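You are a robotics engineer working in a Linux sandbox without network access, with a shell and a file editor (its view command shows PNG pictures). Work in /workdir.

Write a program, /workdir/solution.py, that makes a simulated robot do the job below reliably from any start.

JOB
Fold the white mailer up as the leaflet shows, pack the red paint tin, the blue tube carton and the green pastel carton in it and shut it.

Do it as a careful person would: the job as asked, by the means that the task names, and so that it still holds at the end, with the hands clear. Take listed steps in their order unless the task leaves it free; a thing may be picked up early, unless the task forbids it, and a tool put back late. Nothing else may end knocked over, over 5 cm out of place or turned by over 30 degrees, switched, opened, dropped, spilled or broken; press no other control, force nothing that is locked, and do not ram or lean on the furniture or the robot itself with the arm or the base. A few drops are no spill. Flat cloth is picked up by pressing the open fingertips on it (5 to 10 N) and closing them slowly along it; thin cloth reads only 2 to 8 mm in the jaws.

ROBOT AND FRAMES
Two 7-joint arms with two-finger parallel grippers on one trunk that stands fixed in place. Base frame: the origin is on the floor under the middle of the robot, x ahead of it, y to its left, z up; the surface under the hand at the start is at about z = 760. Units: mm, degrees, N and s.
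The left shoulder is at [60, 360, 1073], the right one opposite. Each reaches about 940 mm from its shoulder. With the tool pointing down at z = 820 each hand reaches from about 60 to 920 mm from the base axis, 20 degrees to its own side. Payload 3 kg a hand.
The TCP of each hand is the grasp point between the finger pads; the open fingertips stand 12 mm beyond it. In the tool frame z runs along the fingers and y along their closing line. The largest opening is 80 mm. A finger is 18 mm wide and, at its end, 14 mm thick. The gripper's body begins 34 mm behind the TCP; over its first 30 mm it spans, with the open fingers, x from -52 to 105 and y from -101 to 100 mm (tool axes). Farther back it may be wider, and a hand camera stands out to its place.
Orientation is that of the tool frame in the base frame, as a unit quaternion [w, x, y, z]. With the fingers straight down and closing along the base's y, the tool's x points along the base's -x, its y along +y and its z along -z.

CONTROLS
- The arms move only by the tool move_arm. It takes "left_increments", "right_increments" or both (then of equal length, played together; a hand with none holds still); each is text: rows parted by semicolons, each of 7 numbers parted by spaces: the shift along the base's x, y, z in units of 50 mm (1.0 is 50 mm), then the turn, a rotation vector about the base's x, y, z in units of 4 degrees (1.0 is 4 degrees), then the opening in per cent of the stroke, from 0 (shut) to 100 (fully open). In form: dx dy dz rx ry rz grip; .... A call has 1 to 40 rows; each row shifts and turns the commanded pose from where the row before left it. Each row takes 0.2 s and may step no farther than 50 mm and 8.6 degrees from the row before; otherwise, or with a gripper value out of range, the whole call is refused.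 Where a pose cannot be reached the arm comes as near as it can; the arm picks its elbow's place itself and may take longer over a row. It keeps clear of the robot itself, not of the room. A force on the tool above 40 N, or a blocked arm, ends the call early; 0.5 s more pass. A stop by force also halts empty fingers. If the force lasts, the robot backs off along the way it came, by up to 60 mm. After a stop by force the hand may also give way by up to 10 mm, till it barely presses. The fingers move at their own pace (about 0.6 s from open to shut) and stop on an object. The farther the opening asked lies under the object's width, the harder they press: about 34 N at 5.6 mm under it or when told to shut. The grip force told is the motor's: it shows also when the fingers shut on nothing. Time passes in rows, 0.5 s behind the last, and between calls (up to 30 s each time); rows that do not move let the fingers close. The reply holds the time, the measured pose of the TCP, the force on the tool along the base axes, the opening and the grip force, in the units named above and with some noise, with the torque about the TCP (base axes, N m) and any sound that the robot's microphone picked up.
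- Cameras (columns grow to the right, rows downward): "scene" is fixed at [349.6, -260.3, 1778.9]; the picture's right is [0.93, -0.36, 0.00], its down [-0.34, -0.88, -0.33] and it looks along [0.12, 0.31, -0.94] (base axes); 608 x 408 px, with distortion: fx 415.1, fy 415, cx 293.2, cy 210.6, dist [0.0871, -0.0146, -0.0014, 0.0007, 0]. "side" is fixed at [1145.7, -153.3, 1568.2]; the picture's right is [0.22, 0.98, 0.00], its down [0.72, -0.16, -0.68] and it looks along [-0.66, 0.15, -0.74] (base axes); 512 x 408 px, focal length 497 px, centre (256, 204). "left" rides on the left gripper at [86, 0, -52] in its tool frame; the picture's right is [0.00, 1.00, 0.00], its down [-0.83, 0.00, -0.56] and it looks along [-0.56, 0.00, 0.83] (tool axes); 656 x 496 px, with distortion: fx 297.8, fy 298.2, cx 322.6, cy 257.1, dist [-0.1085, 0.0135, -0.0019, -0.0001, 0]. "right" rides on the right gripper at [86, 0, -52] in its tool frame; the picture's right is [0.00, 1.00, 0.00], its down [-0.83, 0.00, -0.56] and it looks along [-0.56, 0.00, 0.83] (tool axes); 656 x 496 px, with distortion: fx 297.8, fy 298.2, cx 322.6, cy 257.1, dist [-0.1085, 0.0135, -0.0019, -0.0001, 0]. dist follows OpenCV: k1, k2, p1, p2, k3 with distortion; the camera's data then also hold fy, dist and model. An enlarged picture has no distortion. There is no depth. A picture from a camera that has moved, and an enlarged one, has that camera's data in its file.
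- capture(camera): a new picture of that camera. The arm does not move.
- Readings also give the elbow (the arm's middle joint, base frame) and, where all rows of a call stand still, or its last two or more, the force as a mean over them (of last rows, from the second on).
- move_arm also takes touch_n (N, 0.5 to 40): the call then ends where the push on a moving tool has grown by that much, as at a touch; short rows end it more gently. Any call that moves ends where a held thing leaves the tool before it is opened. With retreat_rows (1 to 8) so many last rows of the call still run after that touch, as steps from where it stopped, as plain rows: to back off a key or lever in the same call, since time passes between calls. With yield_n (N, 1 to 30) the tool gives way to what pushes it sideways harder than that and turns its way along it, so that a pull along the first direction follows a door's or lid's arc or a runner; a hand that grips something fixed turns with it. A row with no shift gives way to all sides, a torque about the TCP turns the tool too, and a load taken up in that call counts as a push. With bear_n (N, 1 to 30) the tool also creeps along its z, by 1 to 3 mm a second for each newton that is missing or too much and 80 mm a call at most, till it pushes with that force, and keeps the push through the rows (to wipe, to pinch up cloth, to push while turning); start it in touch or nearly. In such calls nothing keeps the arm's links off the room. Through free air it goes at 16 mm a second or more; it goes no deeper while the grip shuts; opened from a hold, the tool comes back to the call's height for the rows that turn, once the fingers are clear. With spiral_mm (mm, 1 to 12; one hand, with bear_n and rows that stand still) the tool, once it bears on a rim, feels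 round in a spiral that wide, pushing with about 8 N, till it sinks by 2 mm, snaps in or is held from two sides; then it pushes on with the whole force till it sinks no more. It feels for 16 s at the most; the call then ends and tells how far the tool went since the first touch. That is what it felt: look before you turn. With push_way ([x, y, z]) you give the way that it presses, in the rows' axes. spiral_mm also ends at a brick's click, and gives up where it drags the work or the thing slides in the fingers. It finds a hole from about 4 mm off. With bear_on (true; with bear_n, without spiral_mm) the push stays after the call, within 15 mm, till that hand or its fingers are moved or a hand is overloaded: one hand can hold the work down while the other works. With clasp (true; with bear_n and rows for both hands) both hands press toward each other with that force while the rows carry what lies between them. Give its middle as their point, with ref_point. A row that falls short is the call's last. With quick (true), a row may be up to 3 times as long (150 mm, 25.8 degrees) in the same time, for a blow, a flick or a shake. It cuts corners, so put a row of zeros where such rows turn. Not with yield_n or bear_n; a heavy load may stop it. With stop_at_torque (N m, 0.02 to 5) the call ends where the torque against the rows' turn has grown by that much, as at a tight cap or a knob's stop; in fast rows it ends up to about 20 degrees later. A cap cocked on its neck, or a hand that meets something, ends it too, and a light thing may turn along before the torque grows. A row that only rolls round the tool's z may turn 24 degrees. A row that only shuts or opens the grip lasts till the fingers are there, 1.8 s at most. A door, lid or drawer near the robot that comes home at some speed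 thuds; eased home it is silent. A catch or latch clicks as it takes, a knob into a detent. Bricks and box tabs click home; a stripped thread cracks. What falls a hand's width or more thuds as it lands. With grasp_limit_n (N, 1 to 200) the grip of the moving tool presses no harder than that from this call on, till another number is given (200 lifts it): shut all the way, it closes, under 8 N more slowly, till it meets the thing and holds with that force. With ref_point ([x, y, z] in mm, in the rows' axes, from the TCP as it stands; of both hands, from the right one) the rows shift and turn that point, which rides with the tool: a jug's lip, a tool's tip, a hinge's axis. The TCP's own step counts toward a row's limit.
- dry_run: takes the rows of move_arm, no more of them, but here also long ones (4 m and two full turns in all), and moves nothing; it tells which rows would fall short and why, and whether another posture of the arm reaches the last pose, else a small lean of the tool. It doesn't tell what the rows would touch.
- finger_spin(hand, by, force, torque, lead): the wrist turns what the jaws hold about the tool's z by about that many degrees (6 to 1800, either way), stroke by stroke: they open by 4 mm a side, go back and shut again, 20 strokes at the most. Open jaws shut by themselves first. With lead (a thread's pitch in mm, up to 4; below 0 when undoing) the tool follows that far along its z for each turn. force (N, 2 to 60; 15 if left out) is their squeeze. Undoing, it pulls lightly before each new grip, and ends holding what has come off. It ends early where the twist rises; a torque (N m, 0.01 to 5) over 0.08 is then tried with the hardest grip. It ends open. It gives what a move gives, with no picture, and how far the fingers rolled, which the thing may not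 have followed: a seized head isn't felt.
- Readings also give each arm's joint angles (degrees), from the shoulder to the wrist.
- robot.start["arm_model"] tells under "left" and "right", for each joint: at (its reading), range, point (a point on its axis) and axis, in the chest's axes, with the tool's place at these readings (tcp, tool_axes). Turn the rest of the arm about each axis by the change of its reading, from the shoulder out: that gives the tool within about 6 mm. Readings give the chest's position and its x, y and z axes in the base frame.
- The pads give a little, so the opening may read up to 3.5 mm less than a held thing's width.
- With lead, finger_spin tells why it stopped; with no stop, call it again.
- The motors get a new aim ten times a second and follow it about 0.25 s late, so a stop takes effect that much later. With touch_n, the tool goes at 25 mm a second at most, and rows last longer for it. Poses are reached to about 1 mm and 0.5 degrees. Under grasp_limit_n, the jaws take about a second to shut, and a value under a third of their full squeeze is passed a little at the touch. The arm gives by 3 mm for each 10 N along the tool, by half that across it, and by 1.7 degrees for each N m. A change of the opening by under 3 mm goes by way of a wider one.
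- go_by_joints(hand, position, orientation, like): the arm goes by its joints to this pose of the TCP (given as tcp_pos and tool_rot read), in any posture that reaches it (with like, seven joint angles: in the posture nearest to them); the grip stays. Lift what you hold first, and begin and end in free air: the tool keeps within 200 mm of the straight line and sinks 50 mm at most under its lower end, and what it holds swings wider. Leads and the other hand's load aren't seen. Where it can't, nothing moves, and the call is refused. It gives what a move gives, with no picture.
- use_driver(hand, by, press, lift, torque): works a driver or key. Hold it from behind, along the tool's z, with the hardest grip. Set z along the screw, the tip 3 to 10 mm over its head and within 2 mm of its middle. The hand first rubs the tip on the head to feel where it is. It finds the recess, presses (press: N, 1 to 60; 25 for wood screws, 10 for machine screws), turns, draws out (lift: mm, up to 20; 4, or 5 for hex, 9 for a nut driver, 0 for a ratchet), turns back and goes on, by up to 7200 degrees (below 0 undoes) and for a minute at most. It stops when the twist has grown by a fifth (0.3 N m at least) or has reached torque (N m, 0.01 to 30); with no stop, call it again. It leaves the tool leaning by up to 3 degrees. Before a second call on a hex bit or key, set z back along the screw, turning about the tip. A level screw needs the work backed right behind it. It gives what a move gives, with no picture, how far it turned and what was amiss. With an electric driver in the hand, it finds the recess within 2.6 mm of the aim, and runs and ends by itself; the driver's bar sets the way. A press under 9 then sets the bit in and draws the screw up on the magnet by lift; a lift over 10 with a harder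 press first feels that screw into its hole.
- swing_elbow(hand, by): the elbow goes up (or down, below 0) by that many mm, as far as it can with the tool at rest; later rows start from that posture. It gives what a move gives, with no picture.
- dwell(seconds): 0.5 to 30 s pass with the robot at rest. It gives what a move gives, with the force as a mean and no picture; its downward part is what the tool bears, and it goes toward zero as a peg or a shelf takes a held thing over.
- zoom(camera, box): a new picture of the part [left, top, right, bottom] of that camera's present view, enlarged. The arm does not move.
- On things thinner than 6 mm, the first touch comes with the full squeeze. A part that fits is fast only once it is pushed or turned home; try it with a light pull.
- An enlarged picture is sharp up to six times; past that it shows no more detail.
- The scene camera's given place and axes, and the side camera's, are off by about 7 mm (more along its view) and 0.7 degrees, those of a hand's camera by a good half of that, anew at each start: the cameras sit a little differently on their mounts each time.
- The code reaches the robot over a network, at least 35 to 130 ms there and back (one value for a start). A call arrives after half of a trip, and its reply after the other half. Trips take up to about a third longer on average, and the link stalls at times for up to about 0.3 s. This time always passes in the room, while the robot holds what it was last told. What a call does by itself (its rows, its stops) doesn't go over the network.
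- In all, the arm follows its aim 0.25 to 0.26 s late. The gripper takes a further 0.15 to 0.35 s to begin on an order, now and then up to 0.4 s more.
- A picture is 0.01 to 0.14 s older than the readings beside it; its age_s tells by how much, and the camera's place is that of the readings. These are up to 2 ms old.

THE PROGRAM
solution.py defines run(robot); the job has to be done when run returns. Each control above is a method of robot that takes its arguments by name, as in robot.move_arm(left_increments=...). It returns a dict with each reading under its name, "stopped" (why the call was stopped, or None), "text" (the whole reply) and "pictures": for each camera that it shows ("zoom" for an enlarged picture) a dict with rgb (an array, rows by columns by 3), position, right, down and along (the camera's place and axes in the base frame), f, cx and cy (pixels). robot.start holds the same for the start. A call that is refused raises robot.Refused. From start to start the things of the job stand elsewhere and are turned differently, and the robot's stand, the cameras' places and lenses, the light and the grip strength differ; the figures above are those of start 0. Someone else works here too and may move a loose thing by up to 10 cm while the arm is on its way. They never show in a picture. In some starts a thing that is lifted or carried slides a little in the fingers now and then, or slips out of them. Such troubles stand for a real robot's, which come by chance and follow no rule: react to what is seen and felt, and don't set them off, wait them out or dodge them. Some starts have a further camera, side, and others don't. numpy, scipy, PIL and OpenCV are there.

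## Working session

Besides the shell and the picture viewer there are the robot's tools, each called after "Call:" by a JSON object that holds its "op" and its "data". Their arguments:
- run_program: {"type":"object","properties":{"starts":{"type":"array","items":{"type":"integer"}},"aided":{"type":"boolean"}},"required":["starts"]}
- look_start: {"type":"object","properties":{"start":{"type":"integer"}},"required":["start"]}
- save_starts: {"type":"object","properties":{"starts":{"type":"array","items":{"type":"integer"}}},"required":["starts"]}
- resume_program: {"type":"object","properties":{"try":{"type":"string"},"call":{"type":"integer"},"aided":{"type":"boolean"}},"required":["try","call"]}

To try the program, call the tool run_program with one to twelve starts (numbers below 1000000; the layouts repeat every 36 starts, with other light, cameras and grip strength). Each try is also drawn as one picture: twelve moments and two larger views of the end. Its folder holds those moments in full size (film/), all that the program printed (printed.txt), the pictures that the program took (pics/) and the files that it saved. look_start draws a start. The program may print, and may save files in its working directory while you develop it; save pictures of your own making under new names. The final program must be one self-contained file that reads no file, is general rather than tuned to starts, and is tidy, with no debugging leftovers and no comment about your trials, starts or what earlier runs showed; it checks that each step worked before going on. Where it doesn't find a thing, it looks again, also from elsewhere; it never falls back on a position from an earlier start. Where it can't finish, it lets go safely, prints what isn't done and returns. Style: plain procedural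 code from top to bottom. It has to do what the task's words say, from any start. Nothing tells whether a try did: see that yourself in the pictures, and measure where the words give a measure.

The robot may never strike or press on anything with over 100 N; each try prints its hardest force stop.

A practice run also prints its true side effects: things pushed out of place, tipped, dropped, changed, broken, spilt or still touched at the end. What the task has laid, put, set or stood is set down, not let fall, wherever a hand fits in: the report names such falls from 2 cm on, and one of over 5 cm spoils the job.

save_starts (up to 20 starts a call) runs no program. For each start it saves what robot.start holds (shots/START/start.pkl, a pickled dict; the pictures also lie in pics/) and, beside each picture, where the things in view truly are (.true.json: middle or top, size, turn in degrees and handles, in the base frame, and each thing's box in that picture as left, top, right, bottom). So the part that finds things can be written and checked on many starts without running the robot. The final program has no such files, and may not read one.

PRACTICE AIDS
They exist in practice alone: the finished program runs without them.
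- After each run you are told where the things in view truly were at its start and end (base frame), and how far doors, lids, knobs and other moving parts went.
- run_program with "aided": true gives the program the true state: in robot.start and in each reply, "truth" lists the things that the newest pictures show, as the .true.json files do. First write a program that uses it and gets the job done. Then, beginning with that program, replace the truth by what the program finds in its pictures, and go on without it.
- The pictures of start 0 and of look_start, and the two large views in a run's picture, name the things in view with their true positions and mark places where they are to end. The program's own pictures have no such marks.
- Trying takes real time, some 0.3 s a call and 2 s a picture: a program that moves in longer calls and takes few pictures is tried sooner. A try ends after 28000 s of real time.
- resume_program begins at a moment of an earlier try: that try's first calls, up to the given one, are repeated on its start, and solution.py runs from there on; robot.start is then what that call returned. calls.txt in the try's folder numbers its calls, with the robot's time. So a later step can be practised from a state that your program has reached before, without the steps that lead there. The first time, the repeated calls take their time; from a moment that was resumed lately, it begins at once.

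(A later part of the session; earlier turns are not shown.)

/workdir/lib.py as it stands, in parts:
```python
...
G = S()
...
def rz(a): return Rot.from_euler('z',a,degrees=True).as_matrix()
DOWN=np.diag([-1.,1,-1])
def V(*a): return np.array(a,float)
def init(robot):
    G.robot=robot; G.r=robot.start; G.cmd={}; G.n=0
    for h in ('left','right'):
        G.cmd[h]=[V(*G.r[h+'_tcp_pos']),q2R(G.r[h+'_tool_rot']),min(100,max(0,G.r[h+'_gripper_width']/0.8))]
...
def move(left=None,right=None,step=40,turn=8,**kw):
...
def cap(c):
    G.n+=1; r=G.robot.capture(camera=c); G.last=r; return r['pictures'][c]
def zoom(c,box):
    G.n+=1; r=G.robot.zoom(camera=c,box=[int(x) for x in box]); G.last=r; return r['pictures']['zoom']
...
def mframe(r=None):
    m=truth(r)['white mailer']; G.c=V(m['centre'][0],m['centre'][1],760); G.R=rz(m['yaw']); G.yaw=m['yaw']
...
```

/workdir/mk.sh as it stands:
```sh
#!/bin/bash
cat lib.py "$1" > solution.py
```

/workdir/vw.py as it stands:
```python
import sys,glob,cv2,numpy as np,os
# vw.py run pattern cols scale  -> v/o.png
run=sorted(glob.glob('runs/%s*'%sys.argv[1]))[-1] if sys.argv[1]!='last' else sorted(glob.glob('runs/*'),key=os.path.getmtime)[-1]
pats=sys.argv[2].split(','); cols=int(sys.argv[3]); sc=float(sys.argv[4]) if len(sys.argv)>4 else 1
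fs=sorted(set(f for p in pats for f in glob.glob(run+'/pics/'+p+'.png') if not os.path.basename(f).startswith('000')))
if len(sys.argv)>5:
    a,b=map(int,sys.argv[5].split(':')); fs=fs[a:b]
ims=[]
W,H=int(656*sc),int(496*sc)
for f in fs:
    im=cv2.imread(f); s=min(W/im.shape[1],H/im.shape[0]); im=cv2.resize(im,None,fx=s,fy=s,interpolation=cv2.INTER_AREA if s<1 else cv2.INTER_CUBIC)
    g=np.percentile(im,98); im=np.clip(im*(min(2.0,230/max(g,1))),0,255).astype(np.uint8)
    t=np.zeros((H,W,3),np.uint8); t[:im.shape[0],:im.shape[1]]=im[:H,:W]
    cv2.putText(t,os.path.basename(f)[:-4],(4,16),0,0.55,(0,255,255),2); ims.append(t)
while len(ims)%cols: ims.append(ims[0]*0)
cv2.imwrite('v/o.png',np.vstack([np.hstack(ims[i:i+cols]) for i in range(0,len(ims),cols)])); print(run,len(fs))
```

View /workdir/v/o.png

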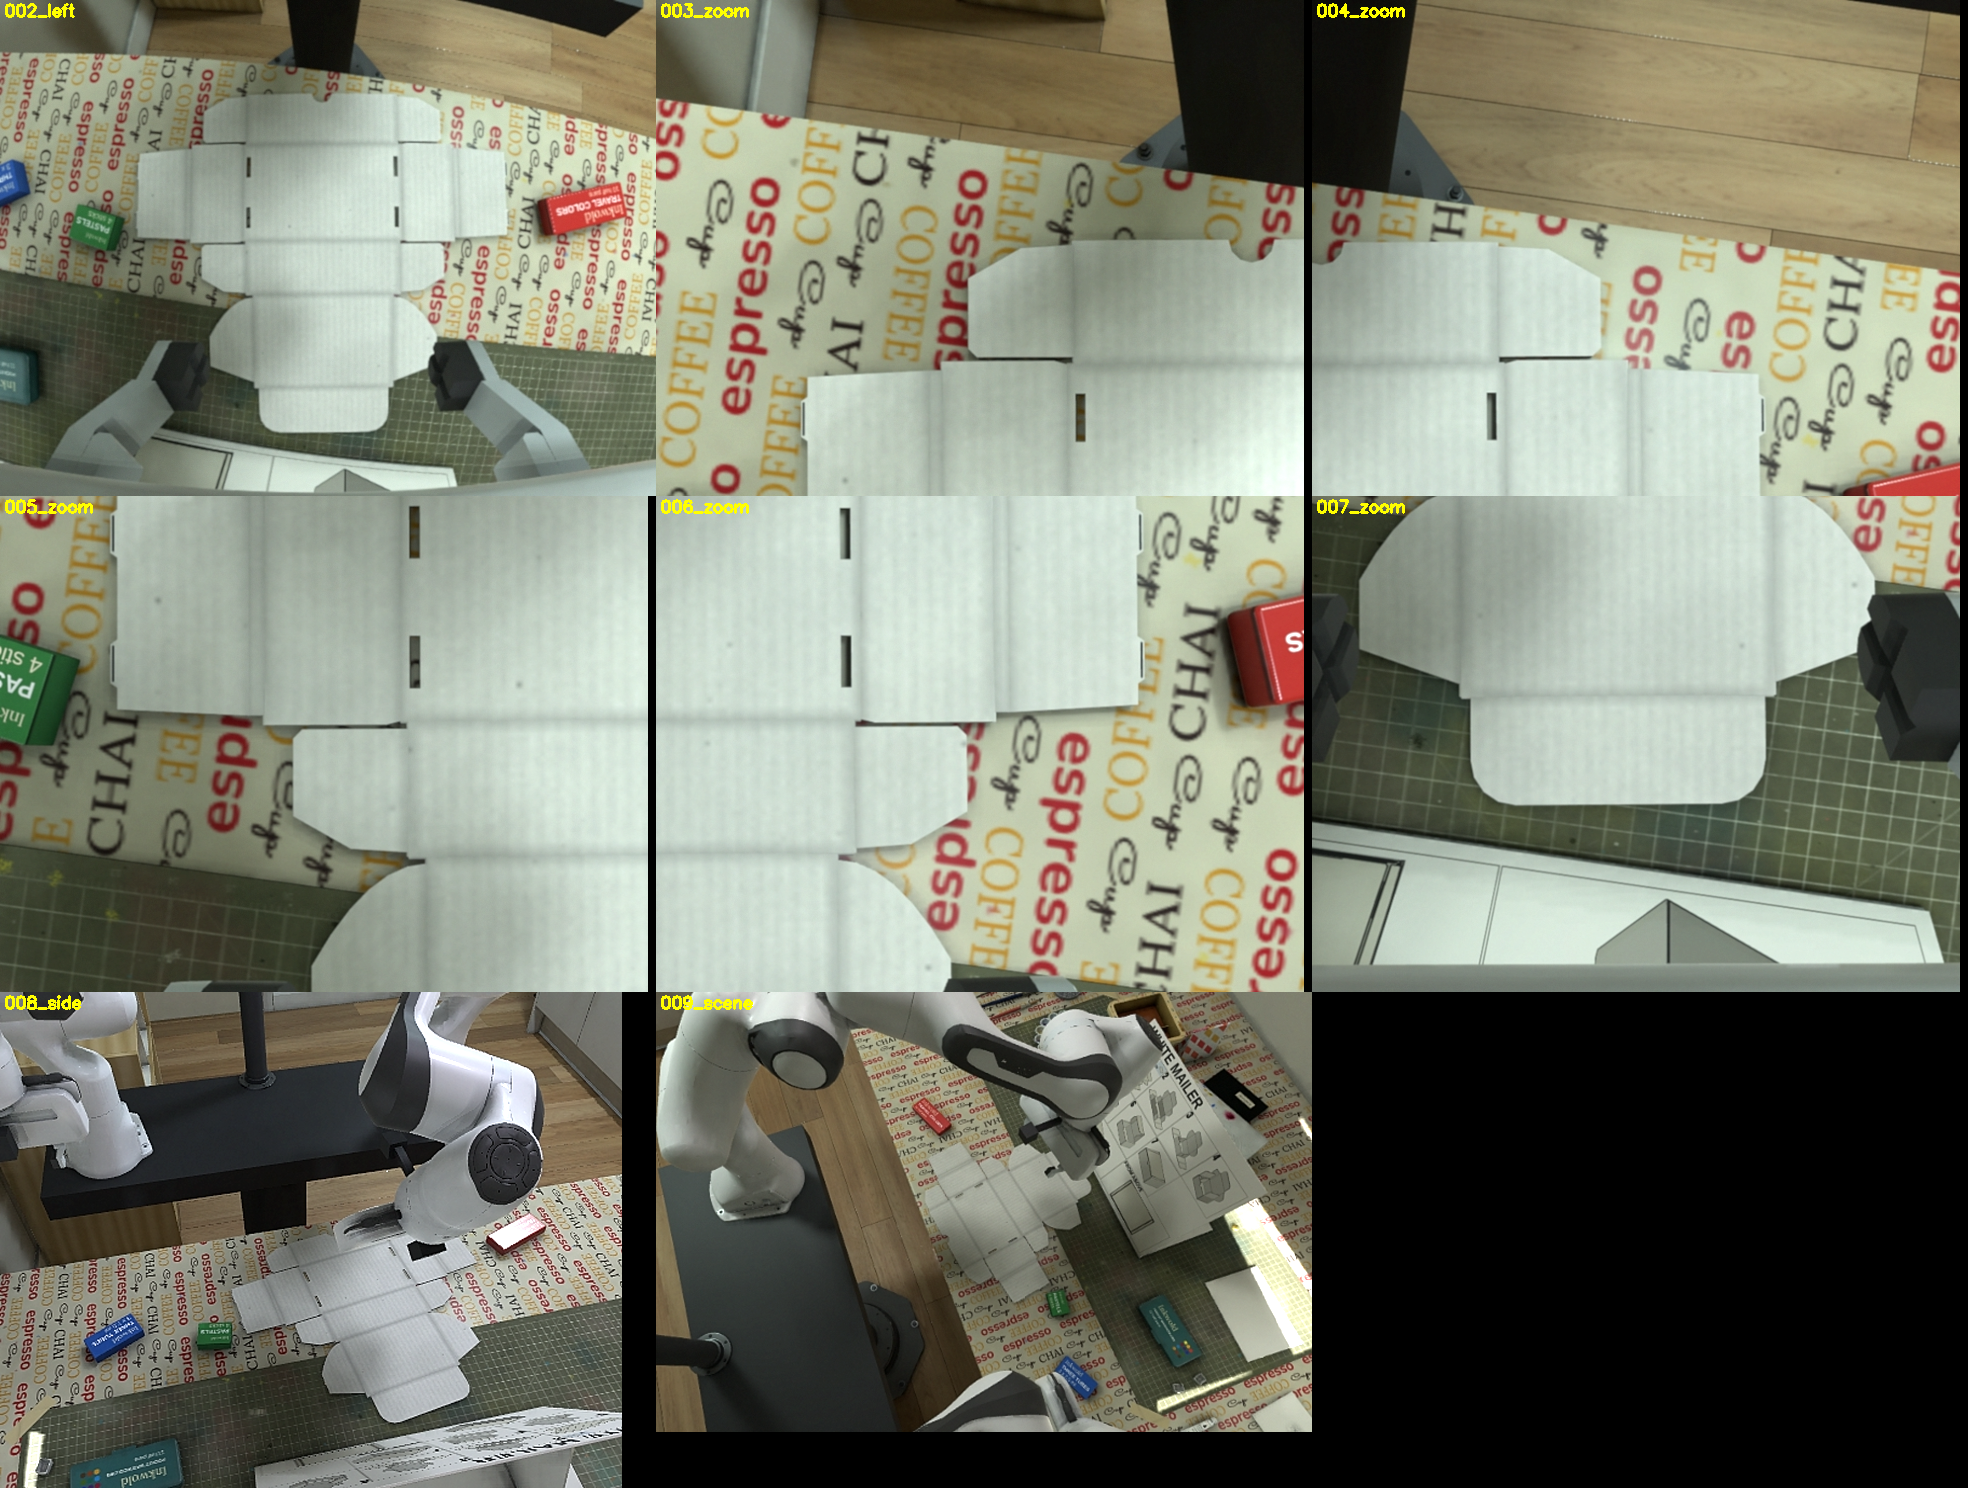

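```bash
cd /workdir; cat > rect.py <<'E'
import json,glob,cv2,numpy as np
from lib import *
def load(f):
    d=json.load(open(f[:-4]+'.json')); d['rgb']=cv2.imread(f)[:,:,::-1]; return d
def proj(p,X):
    X=X-np.array(p['position']); x=X@np.array(p['right']); y=X@np.array(p['down']); z=X@np.array(p['along'])
    x=x/z;y=y/z
    if 'dist' in p:
        k1,k2,p1,p2,k3=p['dist']; r=x*x+y*y; s=1+k1*r+k2*r*r+k3*r**3
        x,y=x*s+2*p1*x*y+p2*(r+2*x*x),y*s+p1*(r+2*y*y)+2*p2*x*y
    return np.stack([p['cx']+p['f']*x,p['cy']+p.get('fy',p['f'])*y],-1)
if __name__=='__main__':
    G.c=V(513,66,760);G.R=rz(-82)
    s=4; xs=np.arange(-230,230,1/s); ys=np.arange(290,-130,-1/s)
    X,Y=np.meshgrid(xs,ys); P=np.stack([X,Y,X*0+4],-1)@G.R.T+G.c
    out=np.zeros(X.shape+(3,),np.uint8)
    for f in ['runs/005_start0/pics/002_left.png']+sorted(glob.glob('runs/005_start0/pics/*zoom.png')):
        p=load(f); uv=proj(p,P).astype(np.float32); m=(uv[...,0]>1)&(uv[...,0]<654)&(uv[...,1]>1)&(uv[...,1]<494)
        out[m]=cv2.remap(p['rgb'][:,:,::-1].copy(),uv[...,0],uv[...,1],cv2.INTER_CUBIC)[m]
    cv2.imwrite('v/rect_raw.png',out)
    o=out.copy()
    for x in range(-220,230,20): cv2.line(o,((x+230)*s,0),((x+230)*s,1680),(255,0,0),1); cv2.putText(o,str(x),((x+230)*s+2,14),0,.5,(0,0,255),2)
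    for y in range(-120,290,20): cv2.line(o,(0,(290-y)*s),(1840,(290-y)*s),(255,0,0),1); cv2.putText(o,str(y),(2,(290-y)*s-2),0,.5,(0,0,255),2)
    cv2.imwrite('v/o.png',o)
    hsv=cv2.cvtColor(cv2.GaussianBlur(out,(5,5),0),cv2.COLOR_BGR2LAB)
    m=((hsv[...,2]<135)&(hsv[...,0]>110)&(hsv[...,1]<132)).astype(np.uint8); m=cv2.morphologyEx(m,cv2.MORPH_OPEN,np.ones((7,7),np.uint8))
    cs,_=cv2.findContours(m,cv2.RETR_LIST,cv2.CHAIN_APPROX_NONE); c=max(cs,key=len); a=cv2.approxPolyDP(c,2.5,True)[:,0]
    print([(round(u/s-230,1),round(290-v/s,1)) for u,v in a.tolist()])
E
python3 rect.py
```

```text
[(61.5, 268.5), (53.5, 270.2), (-49.5, 269.8), (-56.8, 268.2), (-64.8, 262.5), (-68.8, 256.2), (-70.5, 248.0), (-70.2, 217.2), (-74.2, 217.0), (-75.8, 215.8), (-75.5, 210.2), (-76.5, 209.2), (-115.2, 195.5), (-117.2, 183.8), (-122.2, 179.8), (-120.8, 173.2), (-123.0, 167.8), (-124.5, 166.5), (-124.5, 156.5), (-118.8, 147.2), (-114.0, 142.0), (-110.2, 134.8), (-103.5, 130.2), (-102.0, 125.2), (-100.2, 125.0), (-98.8, 122.5), (-95.0, 122.2), (-92.5, 121.0), (-89.8, 116.8), (-90.8, 116.5), (-90.8, 115.0), (-89.2, 114.0), (-90.2, 111.5), (-83.2, 112.5), (-83.0, 109.8), (-105.2, 108.2), (-107.8, 107.0), (-111.0, 107.0), (-112.8, 105.2), (-117.2, 103.8), (-119.0, 101.5), (-121.2, 101.0), (-121.8, 99.2), (-128.8, 96.0), (-132.2, 93.0), (-132.0, 60.2), (-127.8, 56.0), (-82.8, 56.2), (-82.2, 53.8), (-86.0, 52.5), (-90.8, 54.0), (-141.2, 53.8), (-144.5, 54.8), (-145.0, 49.5), (-206.5, 46.2), (-207.8, 43.5), (-207.0, 37.2), (-210.0, 36.0), (-210.0, 34.5), (-208.5, 34.2), (-208.2, 19.5), (-209.5, 19.0), (-209.5, 17.5), (-207.5, 16.0), (-207.2, -18.0), (-209.8, -20.2), (-209.8, -21.8), (-208.0, -22.0), (-207.8, -36.8), (-209.0, -37.2), (-209.0, -38.8), (-207.0, -40.8), (-206.5, -49.2), (-175.2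, -51.8), (-170.5, -51.0), (-165.2, -52.8), (-152.5, -51.8), (-151.2, -53.2), (-148.8, -53.2), (-146.8, -52.0), (-142.8, -57.2), (-138.0, -57.0), (-135.8, -58.2), (-134.2, -58.2), (-131.2, -56.0), (-99.0, -56.2), (-82.5, -54.8), (-81.5, -55.5), (-82.0, -58.2), (-126.5, -58.2), (-131.8, -62.5), (-132.8, -66.0), (-130.2, -69.2), (-130.2, -79.5), (-131.0, -80.5), (-130.2, -83.2), (-131.0, -87.5), (-130.5, -95.8), (-106.0, -109.8), (-93.2, -110.8), (-83.2, -110.2), (-81.5, -111.0), (-80.8, -113.0), (-71.0, -113.8), (-53.0, -113.5), (-51.0, -112.8), (-44.5, -113.5), (-27.0, -112.2), (-27.2, -102.0), (-26.0, -101.0), (-25.8, -93.8), (-24.8, -92.8), (-23.8, -93.8), (-20.8, -93.5), (-20.5, -85.5), (-18.2, -81.8), (-18.2, -79.5), (-16.8, -78.2), (-15.8, -81.2), (-13.8, -81.8), (-11.5, -77.2), (-12.5, -73.2), (-10.2, -71.5), (-9.0, -71.8), (-8.8, -75.0), (-6.8, -76.8), (-5.0, -76.8), (-5.2, -74.0), (-3.5, -69.5), (-4.0, -64.5), (0.5, -65.8), (0.8, -63.2), (3.0, -62.8), (3.2, -60.2), (1.2, -59.2), (-3.8, -59.2), (-6.0, -57.0), (-10.2, -57.0), (-12.5, -55.0), (-18.0, -55.8), (-23.5, -54.8), (-25.8, -55.5), (-25.5, -54.0), (-14.2, -52.2), (-10.5, -52.8), (-8.0, -51.5), (-2.5, -51.0), (-0.2, -49.5), (6.5, -48.8), (6.5, -46.2), (7.5, -51.2), (9.0, -52.8), (11.5, -52.8), (15.8, -50.8), (20.0, -51.2), (29.8, -49.5), (34.8, -50.2), (37.5, -48.5), (44.2, -48.5), (46.5, -44.2), (47.2, -46.8), (50.8, -46.5), (51.2, -44.0), (54.8, -43.5), (56.0, -45.0), (58.0, -45.0), (61.0, -43.0), (60.5, -39.2), (61.5, -36.2), (63.2, -38.5), (62.2, -43.2), (66.8, -42.5), (66.2, -39.2), (68.8, -36.0), (71.2, -36.5), (71.8, -43.2), (73.2, -43.2), (75.5, -35.8), (74.2, -34.8), (75.5, -34.2), (76.0, -31.0), (77.5, -31.2), (78.8, -37.0), (81.5, -37.0), (81.8, -17.5), (87.8, -16.8), (87.5, -12.0), (88.8, -10.2),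 (90.8, 17.0), (92.2, 12.0), (91.2, 8.0), (92.8, 2.5), (93.8, -15.0), (94.5, -18.2), (95.8, -19.2), (95.0, -23.5), (96.2, -26.0), (95.8, -29.8), (96.2, -32.2), (97.5, -32.5), (97.8, -36.0), (100.2, -36.0), (104.2, -33.0), (104.0, -29.8), (107.0, -29.0), (107.2, -28.0), (109.0, -32.2), (111.0, -31.8), (110.0, -28.8), (112.0, -19.5), (113.2, -21.5), (114.5, -21.8), (113.8, -22.0), (114.0, -26.2), (118.0, -26.0), (118.0, -24.8), (119.8, -23.5), (123.5, -23.5), (123.2, -31.5), (126.2, -30.2), (126.8, -24.2), (129.2, -23.5), (129.8, -30.5), (131.5, -31.8), (130.5, -35.8), (133.2, -35.8), (134.5, -31.5), (132.8, -27.5), (133.0, -26.0), (134.8, -24.0), (135.0, -22.0), (136.8, -21.2), (137.0, -25.0), (139.5, -26.5), (137.5, -28.2), (137.8, -34.5), (136.0, -36.5), (136.0, -38.2), (139.0, -40.0), (136.0, -40.5), (136.0, -42.2), (138.0, -44.0), (140.5, -44.2), (142.8, -42.0), (142.8, -40.5), (140.2, -39.0), (142.0, -38.8), (142.5, -35.5), (141.2, -35.0), (142.5, -34.5), (142.0, -29.8), (143.8, -28.8), (142.8, -26.0), (143.2, -23.2), (146.0, -22.0), (147.2, -17.8), (146.8, -12.5), (147.8, -11.5), (148.2, 16.8), (149.0, 18.0), (148.8, 35.5), (149.8, 37.0), (150.0, 54.2), (98.8, 54.5), (91.5, 52.8), (87.8, 53.8), (87.5, 56.0), (88.5, 57.0), (133.5, 57.0), (137.2, 60.8), (137.2, 94.0), (112.5, 108.2), (88.0, 109.5), (87.2, 111.8), (82.8, 111.5), (78.8, 113.0), (79.2, 118.5), (77.0, 121.2), (77.5, 124.0), (75.5, 125.2), (77.0, 128.8), (74.0, 131.2), (73.2, 147.5), (74.8, 155.2), (72.2, 161.2), (73.5, 162.8), (73.0, 175.2), (73.8, 176.0), (74.5, 187.2), (75.5, 188.5), (74.2, 194.2), (76.8, 197.0), (77.5, 201.2), (79.0, 203.0), (79.8, 216.5), (74.2, 218.0), (74.8, 249.0), (73.2, 256.5), (68.8, 263.5)]
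```

View /workdir/v/o.png

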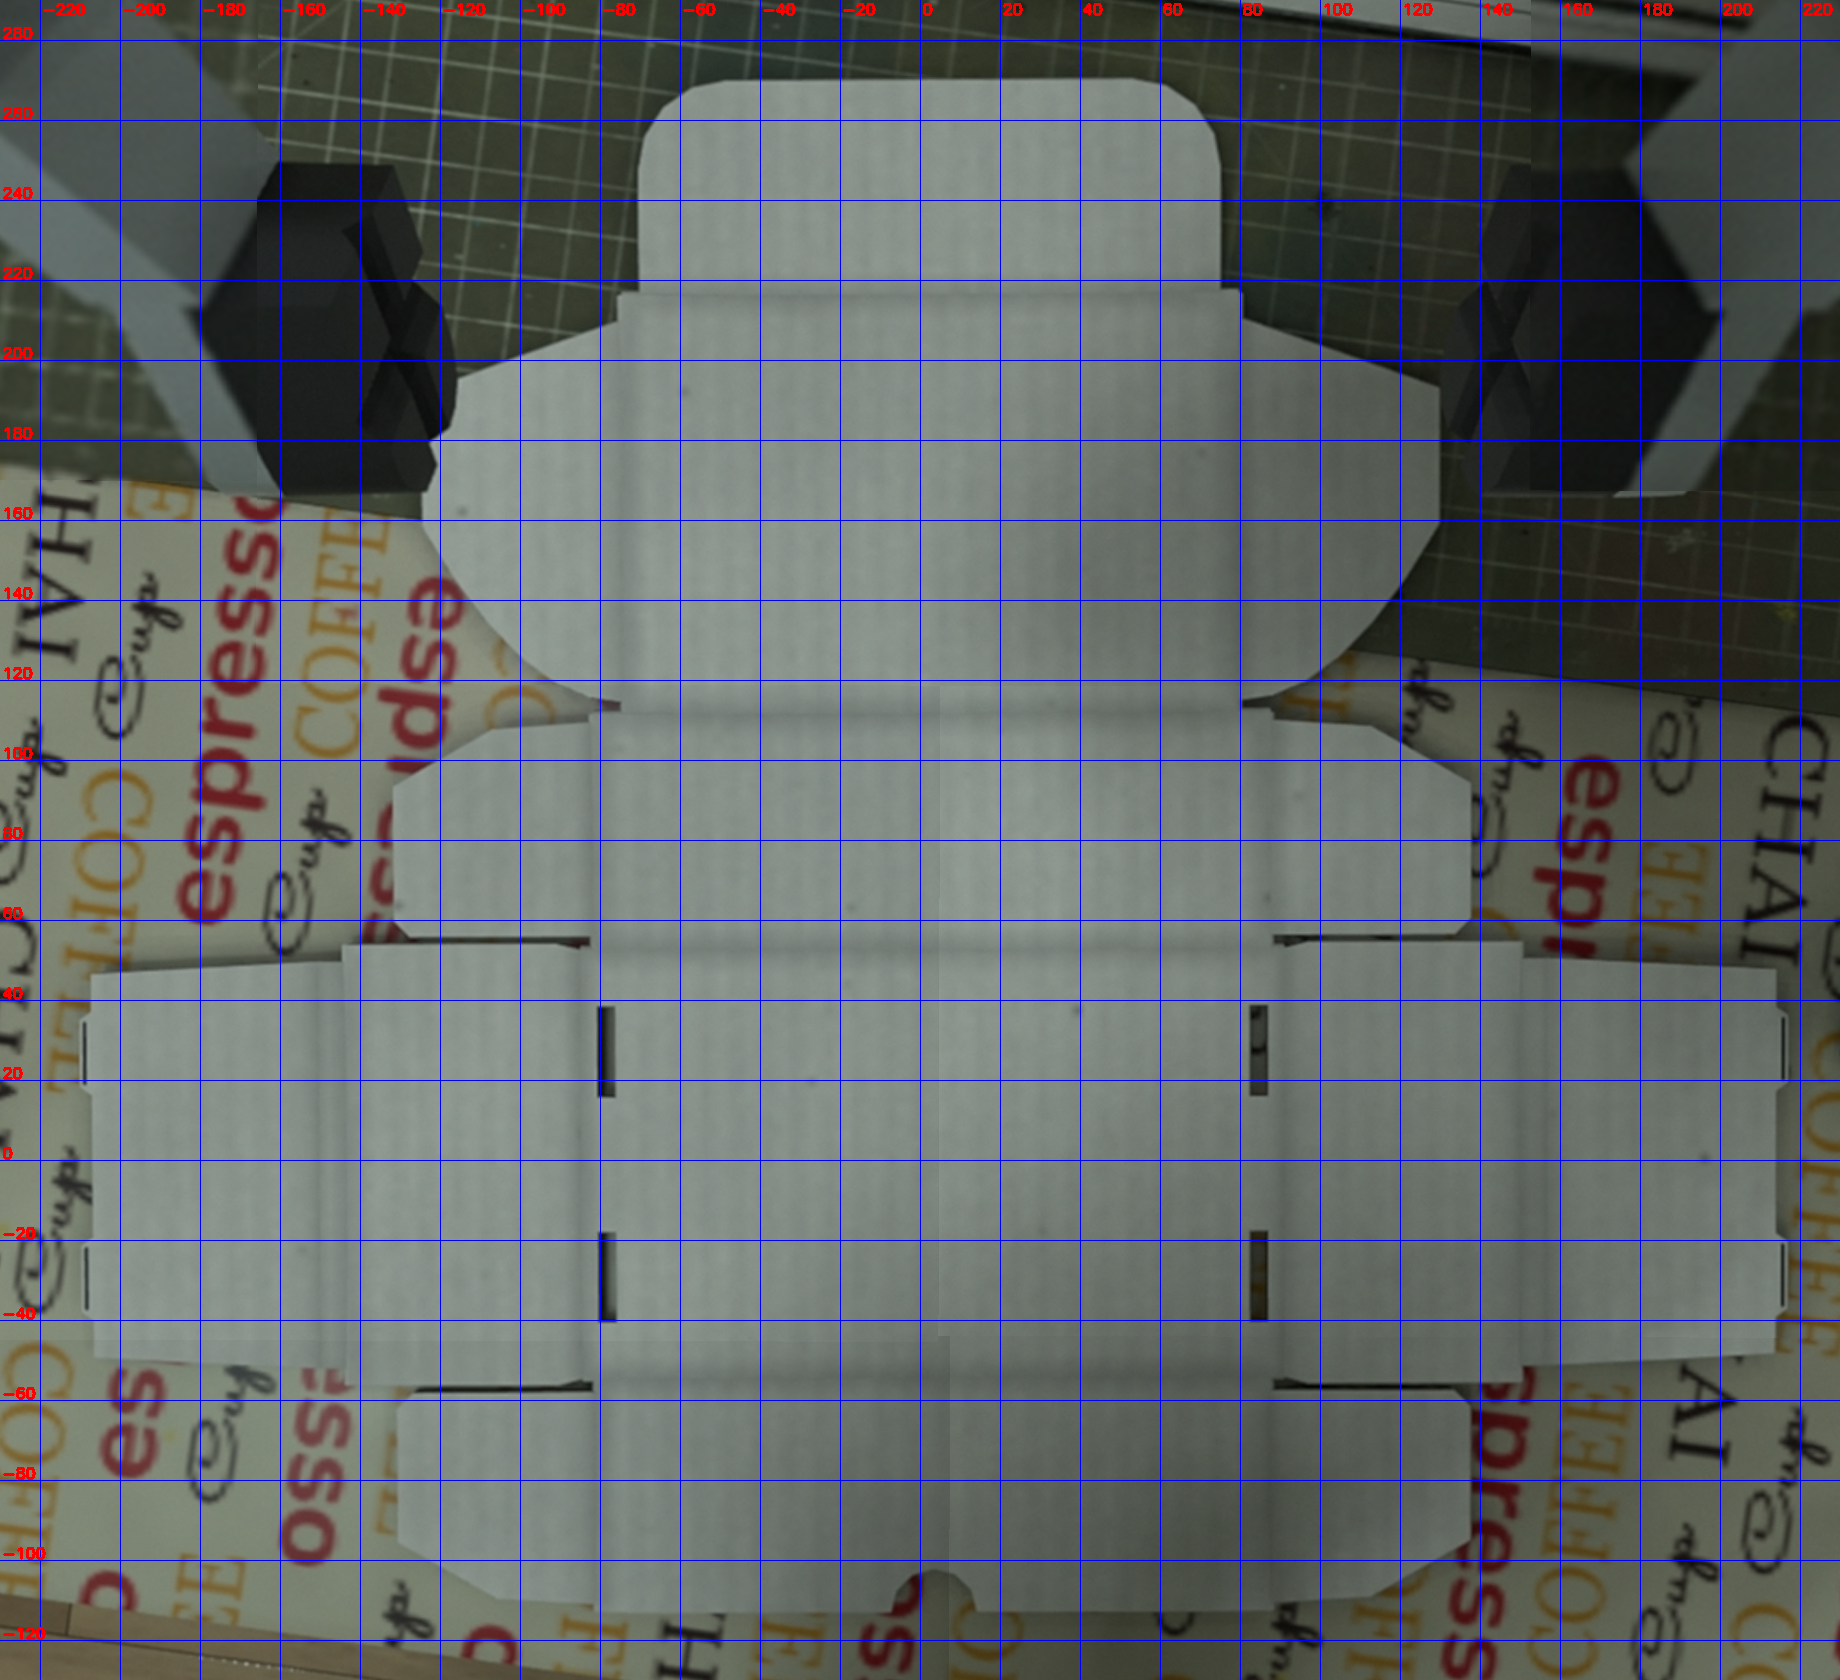

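```bash
cd /workdir
cat >> lib.py <<'E'
CAM_P=V(86,0,-52); CAM_R=np.array([[0,1,0],[-.8276,0,-.5613],[-.5613,0,.8276]]).T
def campose(pos,along,down):
    a=V(*along)/np.linalg.norm(along); d=V(*down); d=d-a*(a@d); d/=np.linalg.norm(d)
    R=np.stack([np.cross(d,a),d,a],1)@CAM_R.T
    R=Rot.from_matrix(R).as_matrix()
    return V(*pos)-R@CAM_P,R
E
cat > e2.py <<'E'
def run(robot):
    init(robot); mframe()
    p,R=campose((520,170,990),(0,-1,0),(0,0,1))
    print(p,R)
    move(right=[(V(520,-250,950),DOWN,0)])
    r=move(left=[(V(520,250,1050),rz(-90)@DOWN,100),(p,R,100)])
    print(r['text'])
    cap('left'); zoom('left',[200,170,440,350]); zoom('left',[280,200,380,275])
    move(right=[(V(520,-250,950),rz(90)@DOWN,50)])
    cap('left'); zoom('left',[200,170,440,350]); zoom('left',[270,200,370,275])
E
./mk.sh e2.py
```

```text
(no output)
```

Call:
{"op": "run_program", "data": {"starts": [0], "aided": true}}

```text
start 0: the program ran to its end; ended at 9 s after 9 calls; force stops 0; side effects: none; picture: runs/006_start0/film.png
truly, at the start (base frame, mm): white mailer middle [513.0, 66.0, 762.0], turned -82.0 degrees; red paint tin middle [487.0, 376.0, 769.0], turned -70.0 degrees; white mailer inside top [517.0, 67.0, 764.0], turned -82.0 degrees; blue tube carton middle [555.0, -341.0, 768.0], turned -64.0 degrees; green pastel carton middle [587.0, -187.0, 768.0], turned -100.0 degrees; white mailer right inner wall middle [539.0, -115.0, 763.0], turned to -0.0 degrees (shut 90.0, open 0.0); white mailer right wall top middle [535.0, -83.0, 763.0], turned to -0.0 degrees (shut 90.0, open 0.0); white mailer left inner wall middle [487.0, 247.0, 762.0], turned to -0.0 degrees (shut 90.0, open 0.0); white mailer left wall top middle [492.0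, 216.0, 762.0], turned to -0.0 degrees (shut 90.0, open 0.0); white mailer left back ear middle [579.0, 185.0, 763.0], turned to 0.0 degrees (shut 90.0, open 0.0); white mailer left outer wall middle [497.0, 183.0, 762.0], turned to -0.0 degrees (shut 90.0, open 0.0); white mailer right outer wall middle [530.0, -51.0, 763.0], turned to -0.0 degrees (shut 90.0, open 0.0); white mailer right back ear middle [610.0, -30.0, 763.0], turned to -0.0 degrees (shut 90.0, open 0.0); white mailer right front ear middle [447.0, -53.0, 762.0], turned to -0.0 degrees (shut 90.0, open 0.0); white mailer left lid wing middle [664.0, 187.0, 764.0], turned to 0.0 degrees (shut 90.0, open 0.0); white mailer left front ear middle [417.0, 162.0, 762.0], turned to 0.0 degrees (shut 90.0, open 0.0)
truly, at the end (base frame, mm): white mailer middle [513.0, 66.0, 762.0], turned -82.0 degrees; red paint tin middle [487.0, 376.0, 769.0], turned -70.0 degrees; white mailer inside top [517.0, 67.0, 764.0], turned -82.0 degrees; blue tube carton middle [555.0, -341.0, 768.0], turned -64.0 degrees; green pastel carton middle [587.0, -187.0, 768.0], turned -100.0 degrees; white mailer right inner wall middle [539.0, -115.0, 763.0], turned to -0.0 degrees (shut 90.0, open 0.0); white mailer right wall top middle [535.0, -83.0, 763.0], turned to -0.0 degrees (shut 90.0, open 0.0); white mailer right outer wall middle [530.0, -51.0, 763.0], turned to -0.0 degrees (shut 90.0, open 0.0); white mailer back wall middle [596.0, 78.0, 763.0], turned to 0.0 degrees (shut 90.0, open 0.0); white mailer right front ear middle [447.0, -53.0, 762.0], turned to -0.0 degrees (shut 90.0, open 0.0); white mailer front wall middle [431.0, 54.0, 762.0], turned to 0.0 degrees (shut 90.0, open 0.0); white mailer left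 outer wall middle [497.0, 183.0, 762.0], turned to -0.0 degrees (shut 90.0, open 0.0); white mailer left back ear middle [579.0, 185.0, 763.0], turned to 0.0 degrees (shut 90.0, open 0.0); white mailer right back ear middle [610.0, -30.0, 763.0], turned to -0.0 degrees (shut 90.0, open 0.0); white mailer left front ear middle [417.0, 162.0, 762.0], turned to 0.0 degrees (shut 90.0, open 0.0); white mailer left wall top middle [492.0, 216.0, 762.0], turned to -0.0 degrees (shut 90.0, open 0.0)
truly, parts that move: white mailer right inner wall turns from 90 (shut) to 0 (open) degrees: -0 at the start, -0 to -0 on the way, -0 at the end; white mailer right wall top turns from 90 (shut) to 0 (open) degrees: -0 at the start, -0 to -0 on the way, -0 at the end; white mailer left inner wall turns from 90 (shut) to 0 (open) degrees: -0 at the start, -0 to -0 on the way, -0 at the end; white mailer left wall top turns from 90 (shut) to 0 (open) degrees: -0 at the start, -0 to -0 on the way, -0 at the end; white mailer left back ear turns from 90 (shut) to 0 (open) degrees: 0 at the start, 0 to 0 on the way, 0 at the end; white mailer left outer wall turns from 90 (shut) to 0 (open) degrees: -0 at the start, -0 to -0 on the way, -0 at the end; white mailer right outer wall turns from 90 (shut) to 0 (open) degrees: -0 at the start, -0 to -0 on the way, -0 at the end; white mailer right back ear turns from 90 (shut) to 0 (open) degrees: -0 at the start, -0 to -0 on the way, -0 at the end
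[ 520.    78.7 1032. ] [[ 0.   1.   0. ]
 [ 0.6  0.  -0.8]
 [-0.8  0.  -0.6]]
t: 5.8
left_tcp_pos: [520.1, 78.5, 1033.1]
left_tool_rot: [0.333, 0.625, 0.624, -0.33]
left_wrist_force: [0.3, 0.0, 0.2]
left_torque: [-0.02, -0.02, 0.04]
left_gripper_width: 80.1
left_finger_force: 0.0
left_joint angles: [25.4, -1.8, -5.7, 135.2, 74.5, 53.7, -122.4]
left_elbow: [128.3, 337.0, 1390.7]
right_tcp_pos: [519.6, -249.7, 949.3]
right_tool_rot: [-0.001, -0.001, 1.0, 0.0]
right_wrist_force: [0.8, 0.1, -0.5]
right_torque: [-0.03, -0.02, -0.01]
right_gripper_width: 0.1
right_finger_force: 25.0
right_joint angles: [11.1, -2.1, 2.4, 141.1, 0.2, 41.2, 13.2]
right_elbow: [128.6, -345.8, 1393.6]
left joints allow a turn about the tool's z of: [80.0, -240.0]
chest position: [-0.1, 0.1, 1073.0]
chest axes: [[1.0, 0.0, 0.0001], [0.0, 1.0, -0.0001], [-0.0001, 0.0001, 1.0]]
```

```bash
cd /workdir; cat > hg.py <<'E'
from rect import *
fs=sorted(glob.glob('runs/006_start0/pics/00[1-9]*.png')); print(fs)
def ortho(f,xr,zr,s,y=-250,g=20):
    p=load(f); xs=np.arange(xr[0],xr[1],1/s); zs=np.arange(zr[1],zr[0],-1/s); X,Z=np.meshgrid(xs,zs)
    P=np.stack([520+X,y+0*X,950+Z],-1); uv=proj(p,P).astype(np.float32)
    o=cv2.remap(p['rgb'][:,:,::-1].copy(),uv[...,0],uv[...,1],cv2.INTER_CUBIC)
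    o=np.clip(o*1.6,0,255).astype(np.uint8)
    for x in range(xr[0],xr[1],g): cv2.line(o,(int((x-xr[0])*s),0),(int((x-xr[0])*s),2000),(255,0,0),1); cv2.putText(o,str(x),(int((x-xr[0])*s)+2,12),0,.4,(0,0,255),1)
    for z in range(zr[0],zr[1],g): cv2.line(o,(0,int((zr[1]-z)*s)),(2000,int((zr[1]-z)*s)),(255,0,0),1); cv2.putText(o,str(z),(2,int((zr[1]-z)*s)-2),0,.4,(0,0,255),1)
    return o
a=np.hstack([ortho(fs[1],(-140,140),(-20,180),3),ortho(fs[4],(-140,140),(-20,180),3)])
b=np.hstack([ortho(fs[2],(-60,60),(-20,60),7,g=10),ortho(fs[5],(-60,60),(-20,60),7,g=10)])
cv2.imwrite('v/o.png',np.vstack([a,b]))
E
python3 hg.py
```

```text
['runs/006_start0/pics/004_left.png', 'runs/006_start0/pics/005_zoom.png', 'runs/006_start0/pics/006_zoom.png', 'runs/006_start0/pics/008_left.png', 'runs/006_start0/pics/009_zoom.png']Traceback (most recent call last):
  File "/workdir/hg.py", line 12, in <module>
    b=np.hstack([ortho(fs[2],(-60,60),(-20,60),7,g=10),ortho(fs[5],(-60,60),(-20,60),7,g=10)])
                                                             ~~^^^
IndexError: list index out of range
```

View /workdir/v/o.png

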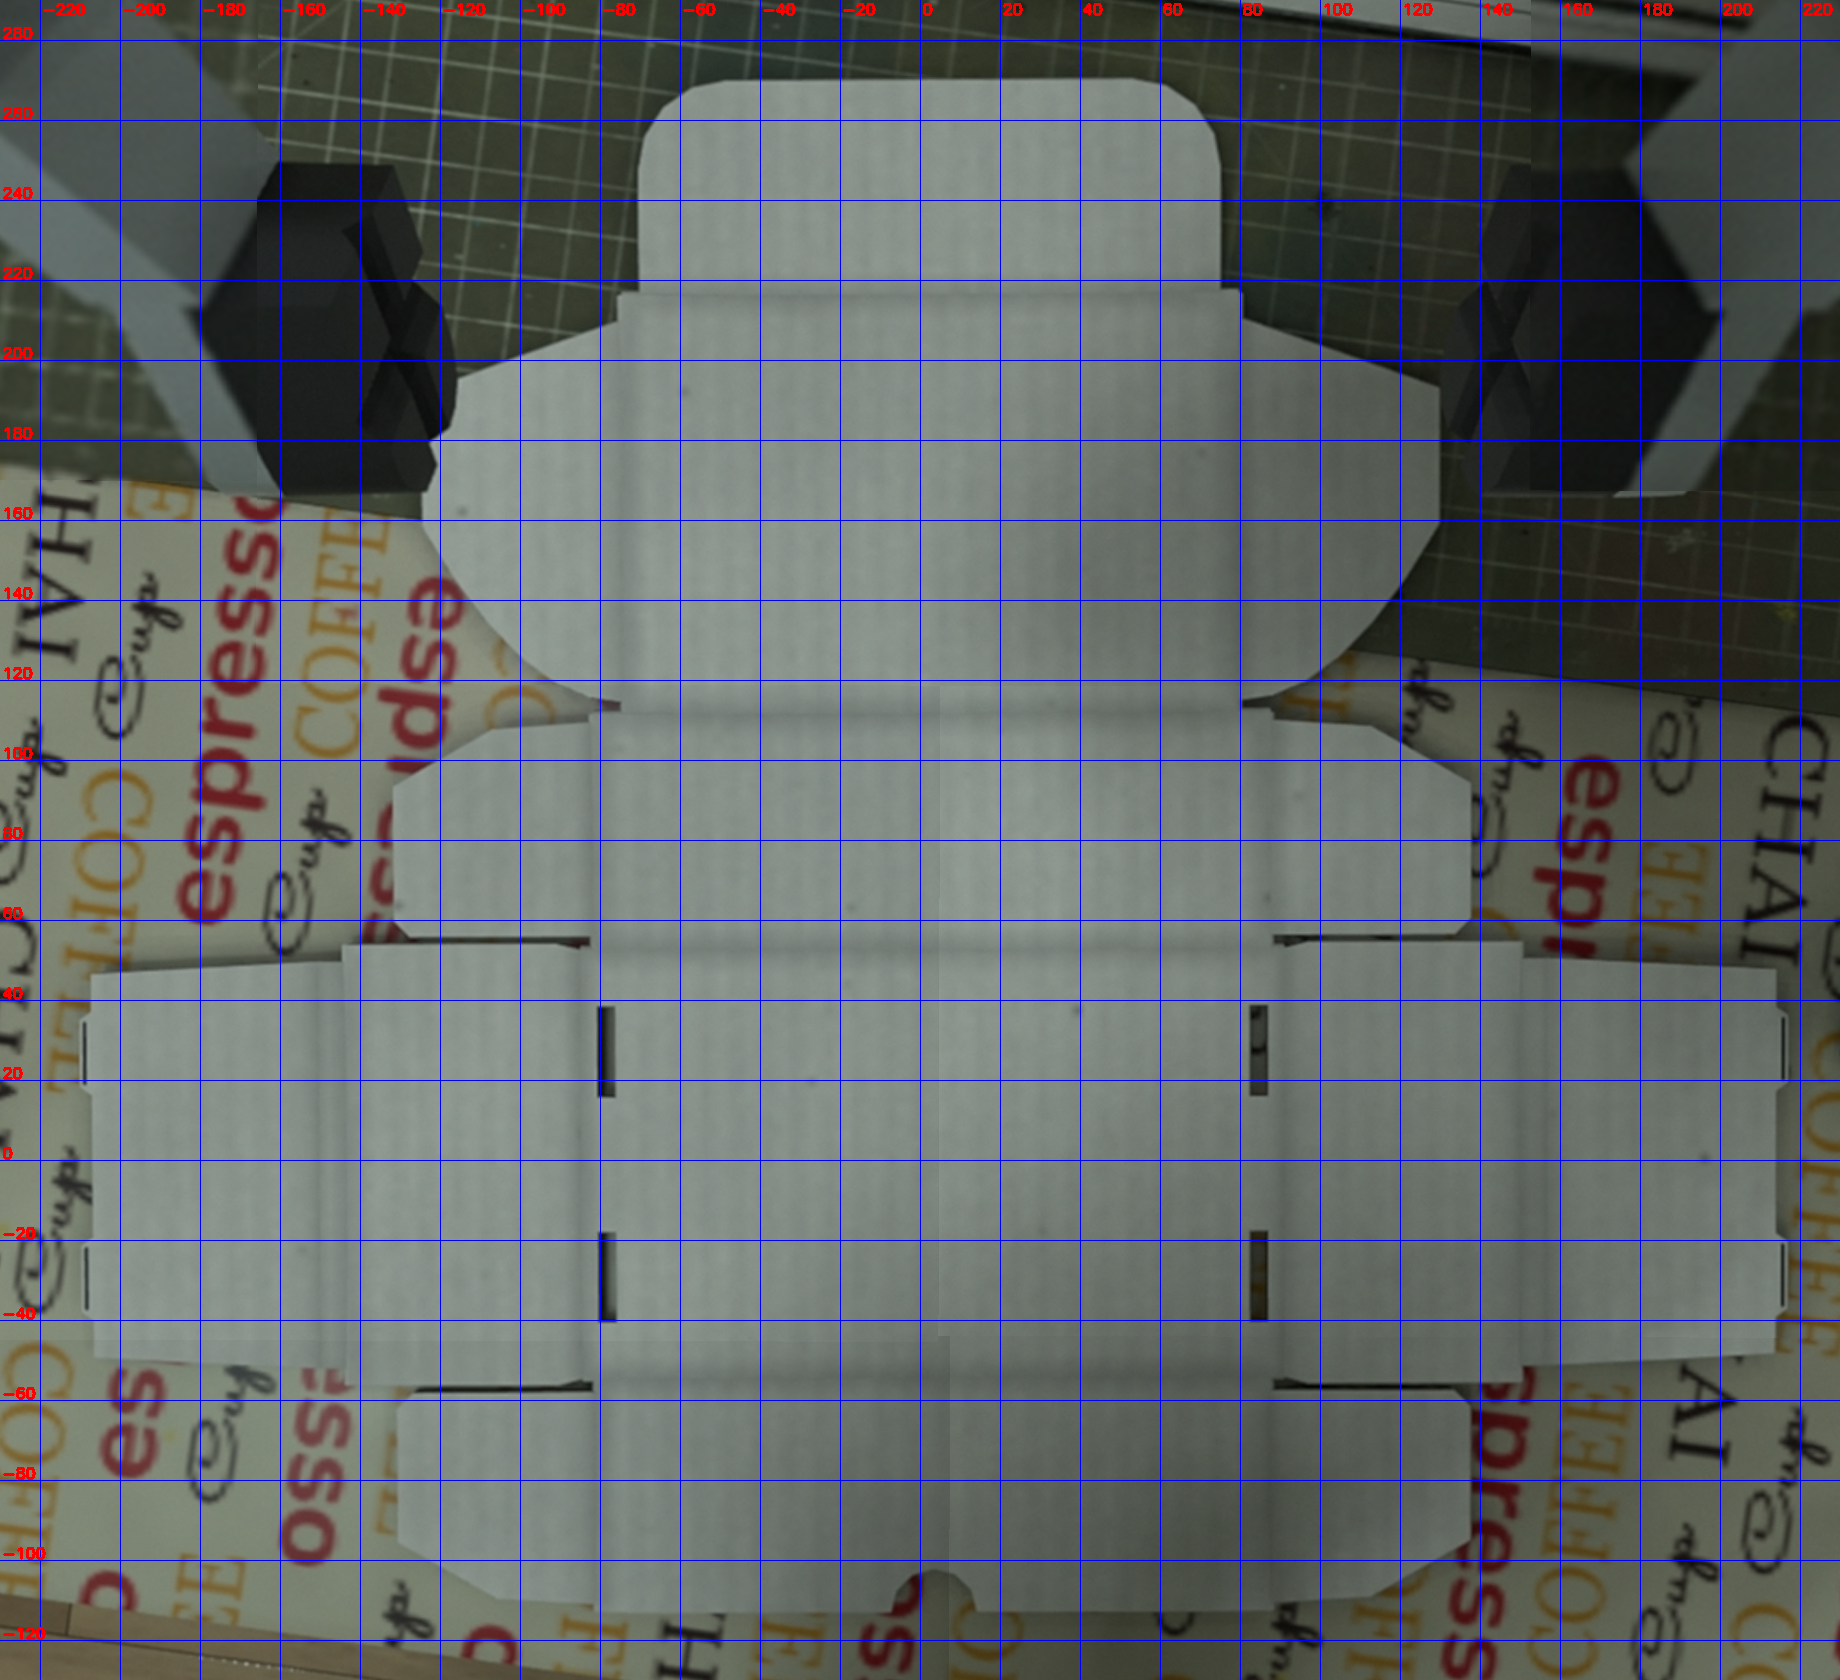

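```bash
cd /workdir; sed -i "s/00\[1-9\]\*.png'))/0*.png'))[4:]/" hg.py; python3 hg.py
```

```text
['runs/006_start0/pics/004_left.png', 'runs/006_start0/pics/005_zoom.png', 'runs/006_start0/pics/006_zoom.png', 'runs/006_start0/pics/008_left.png', 'runs/006_start0/pics/009_zoom.png', 'runs/006_start0/pics/010_zoom.png']
```

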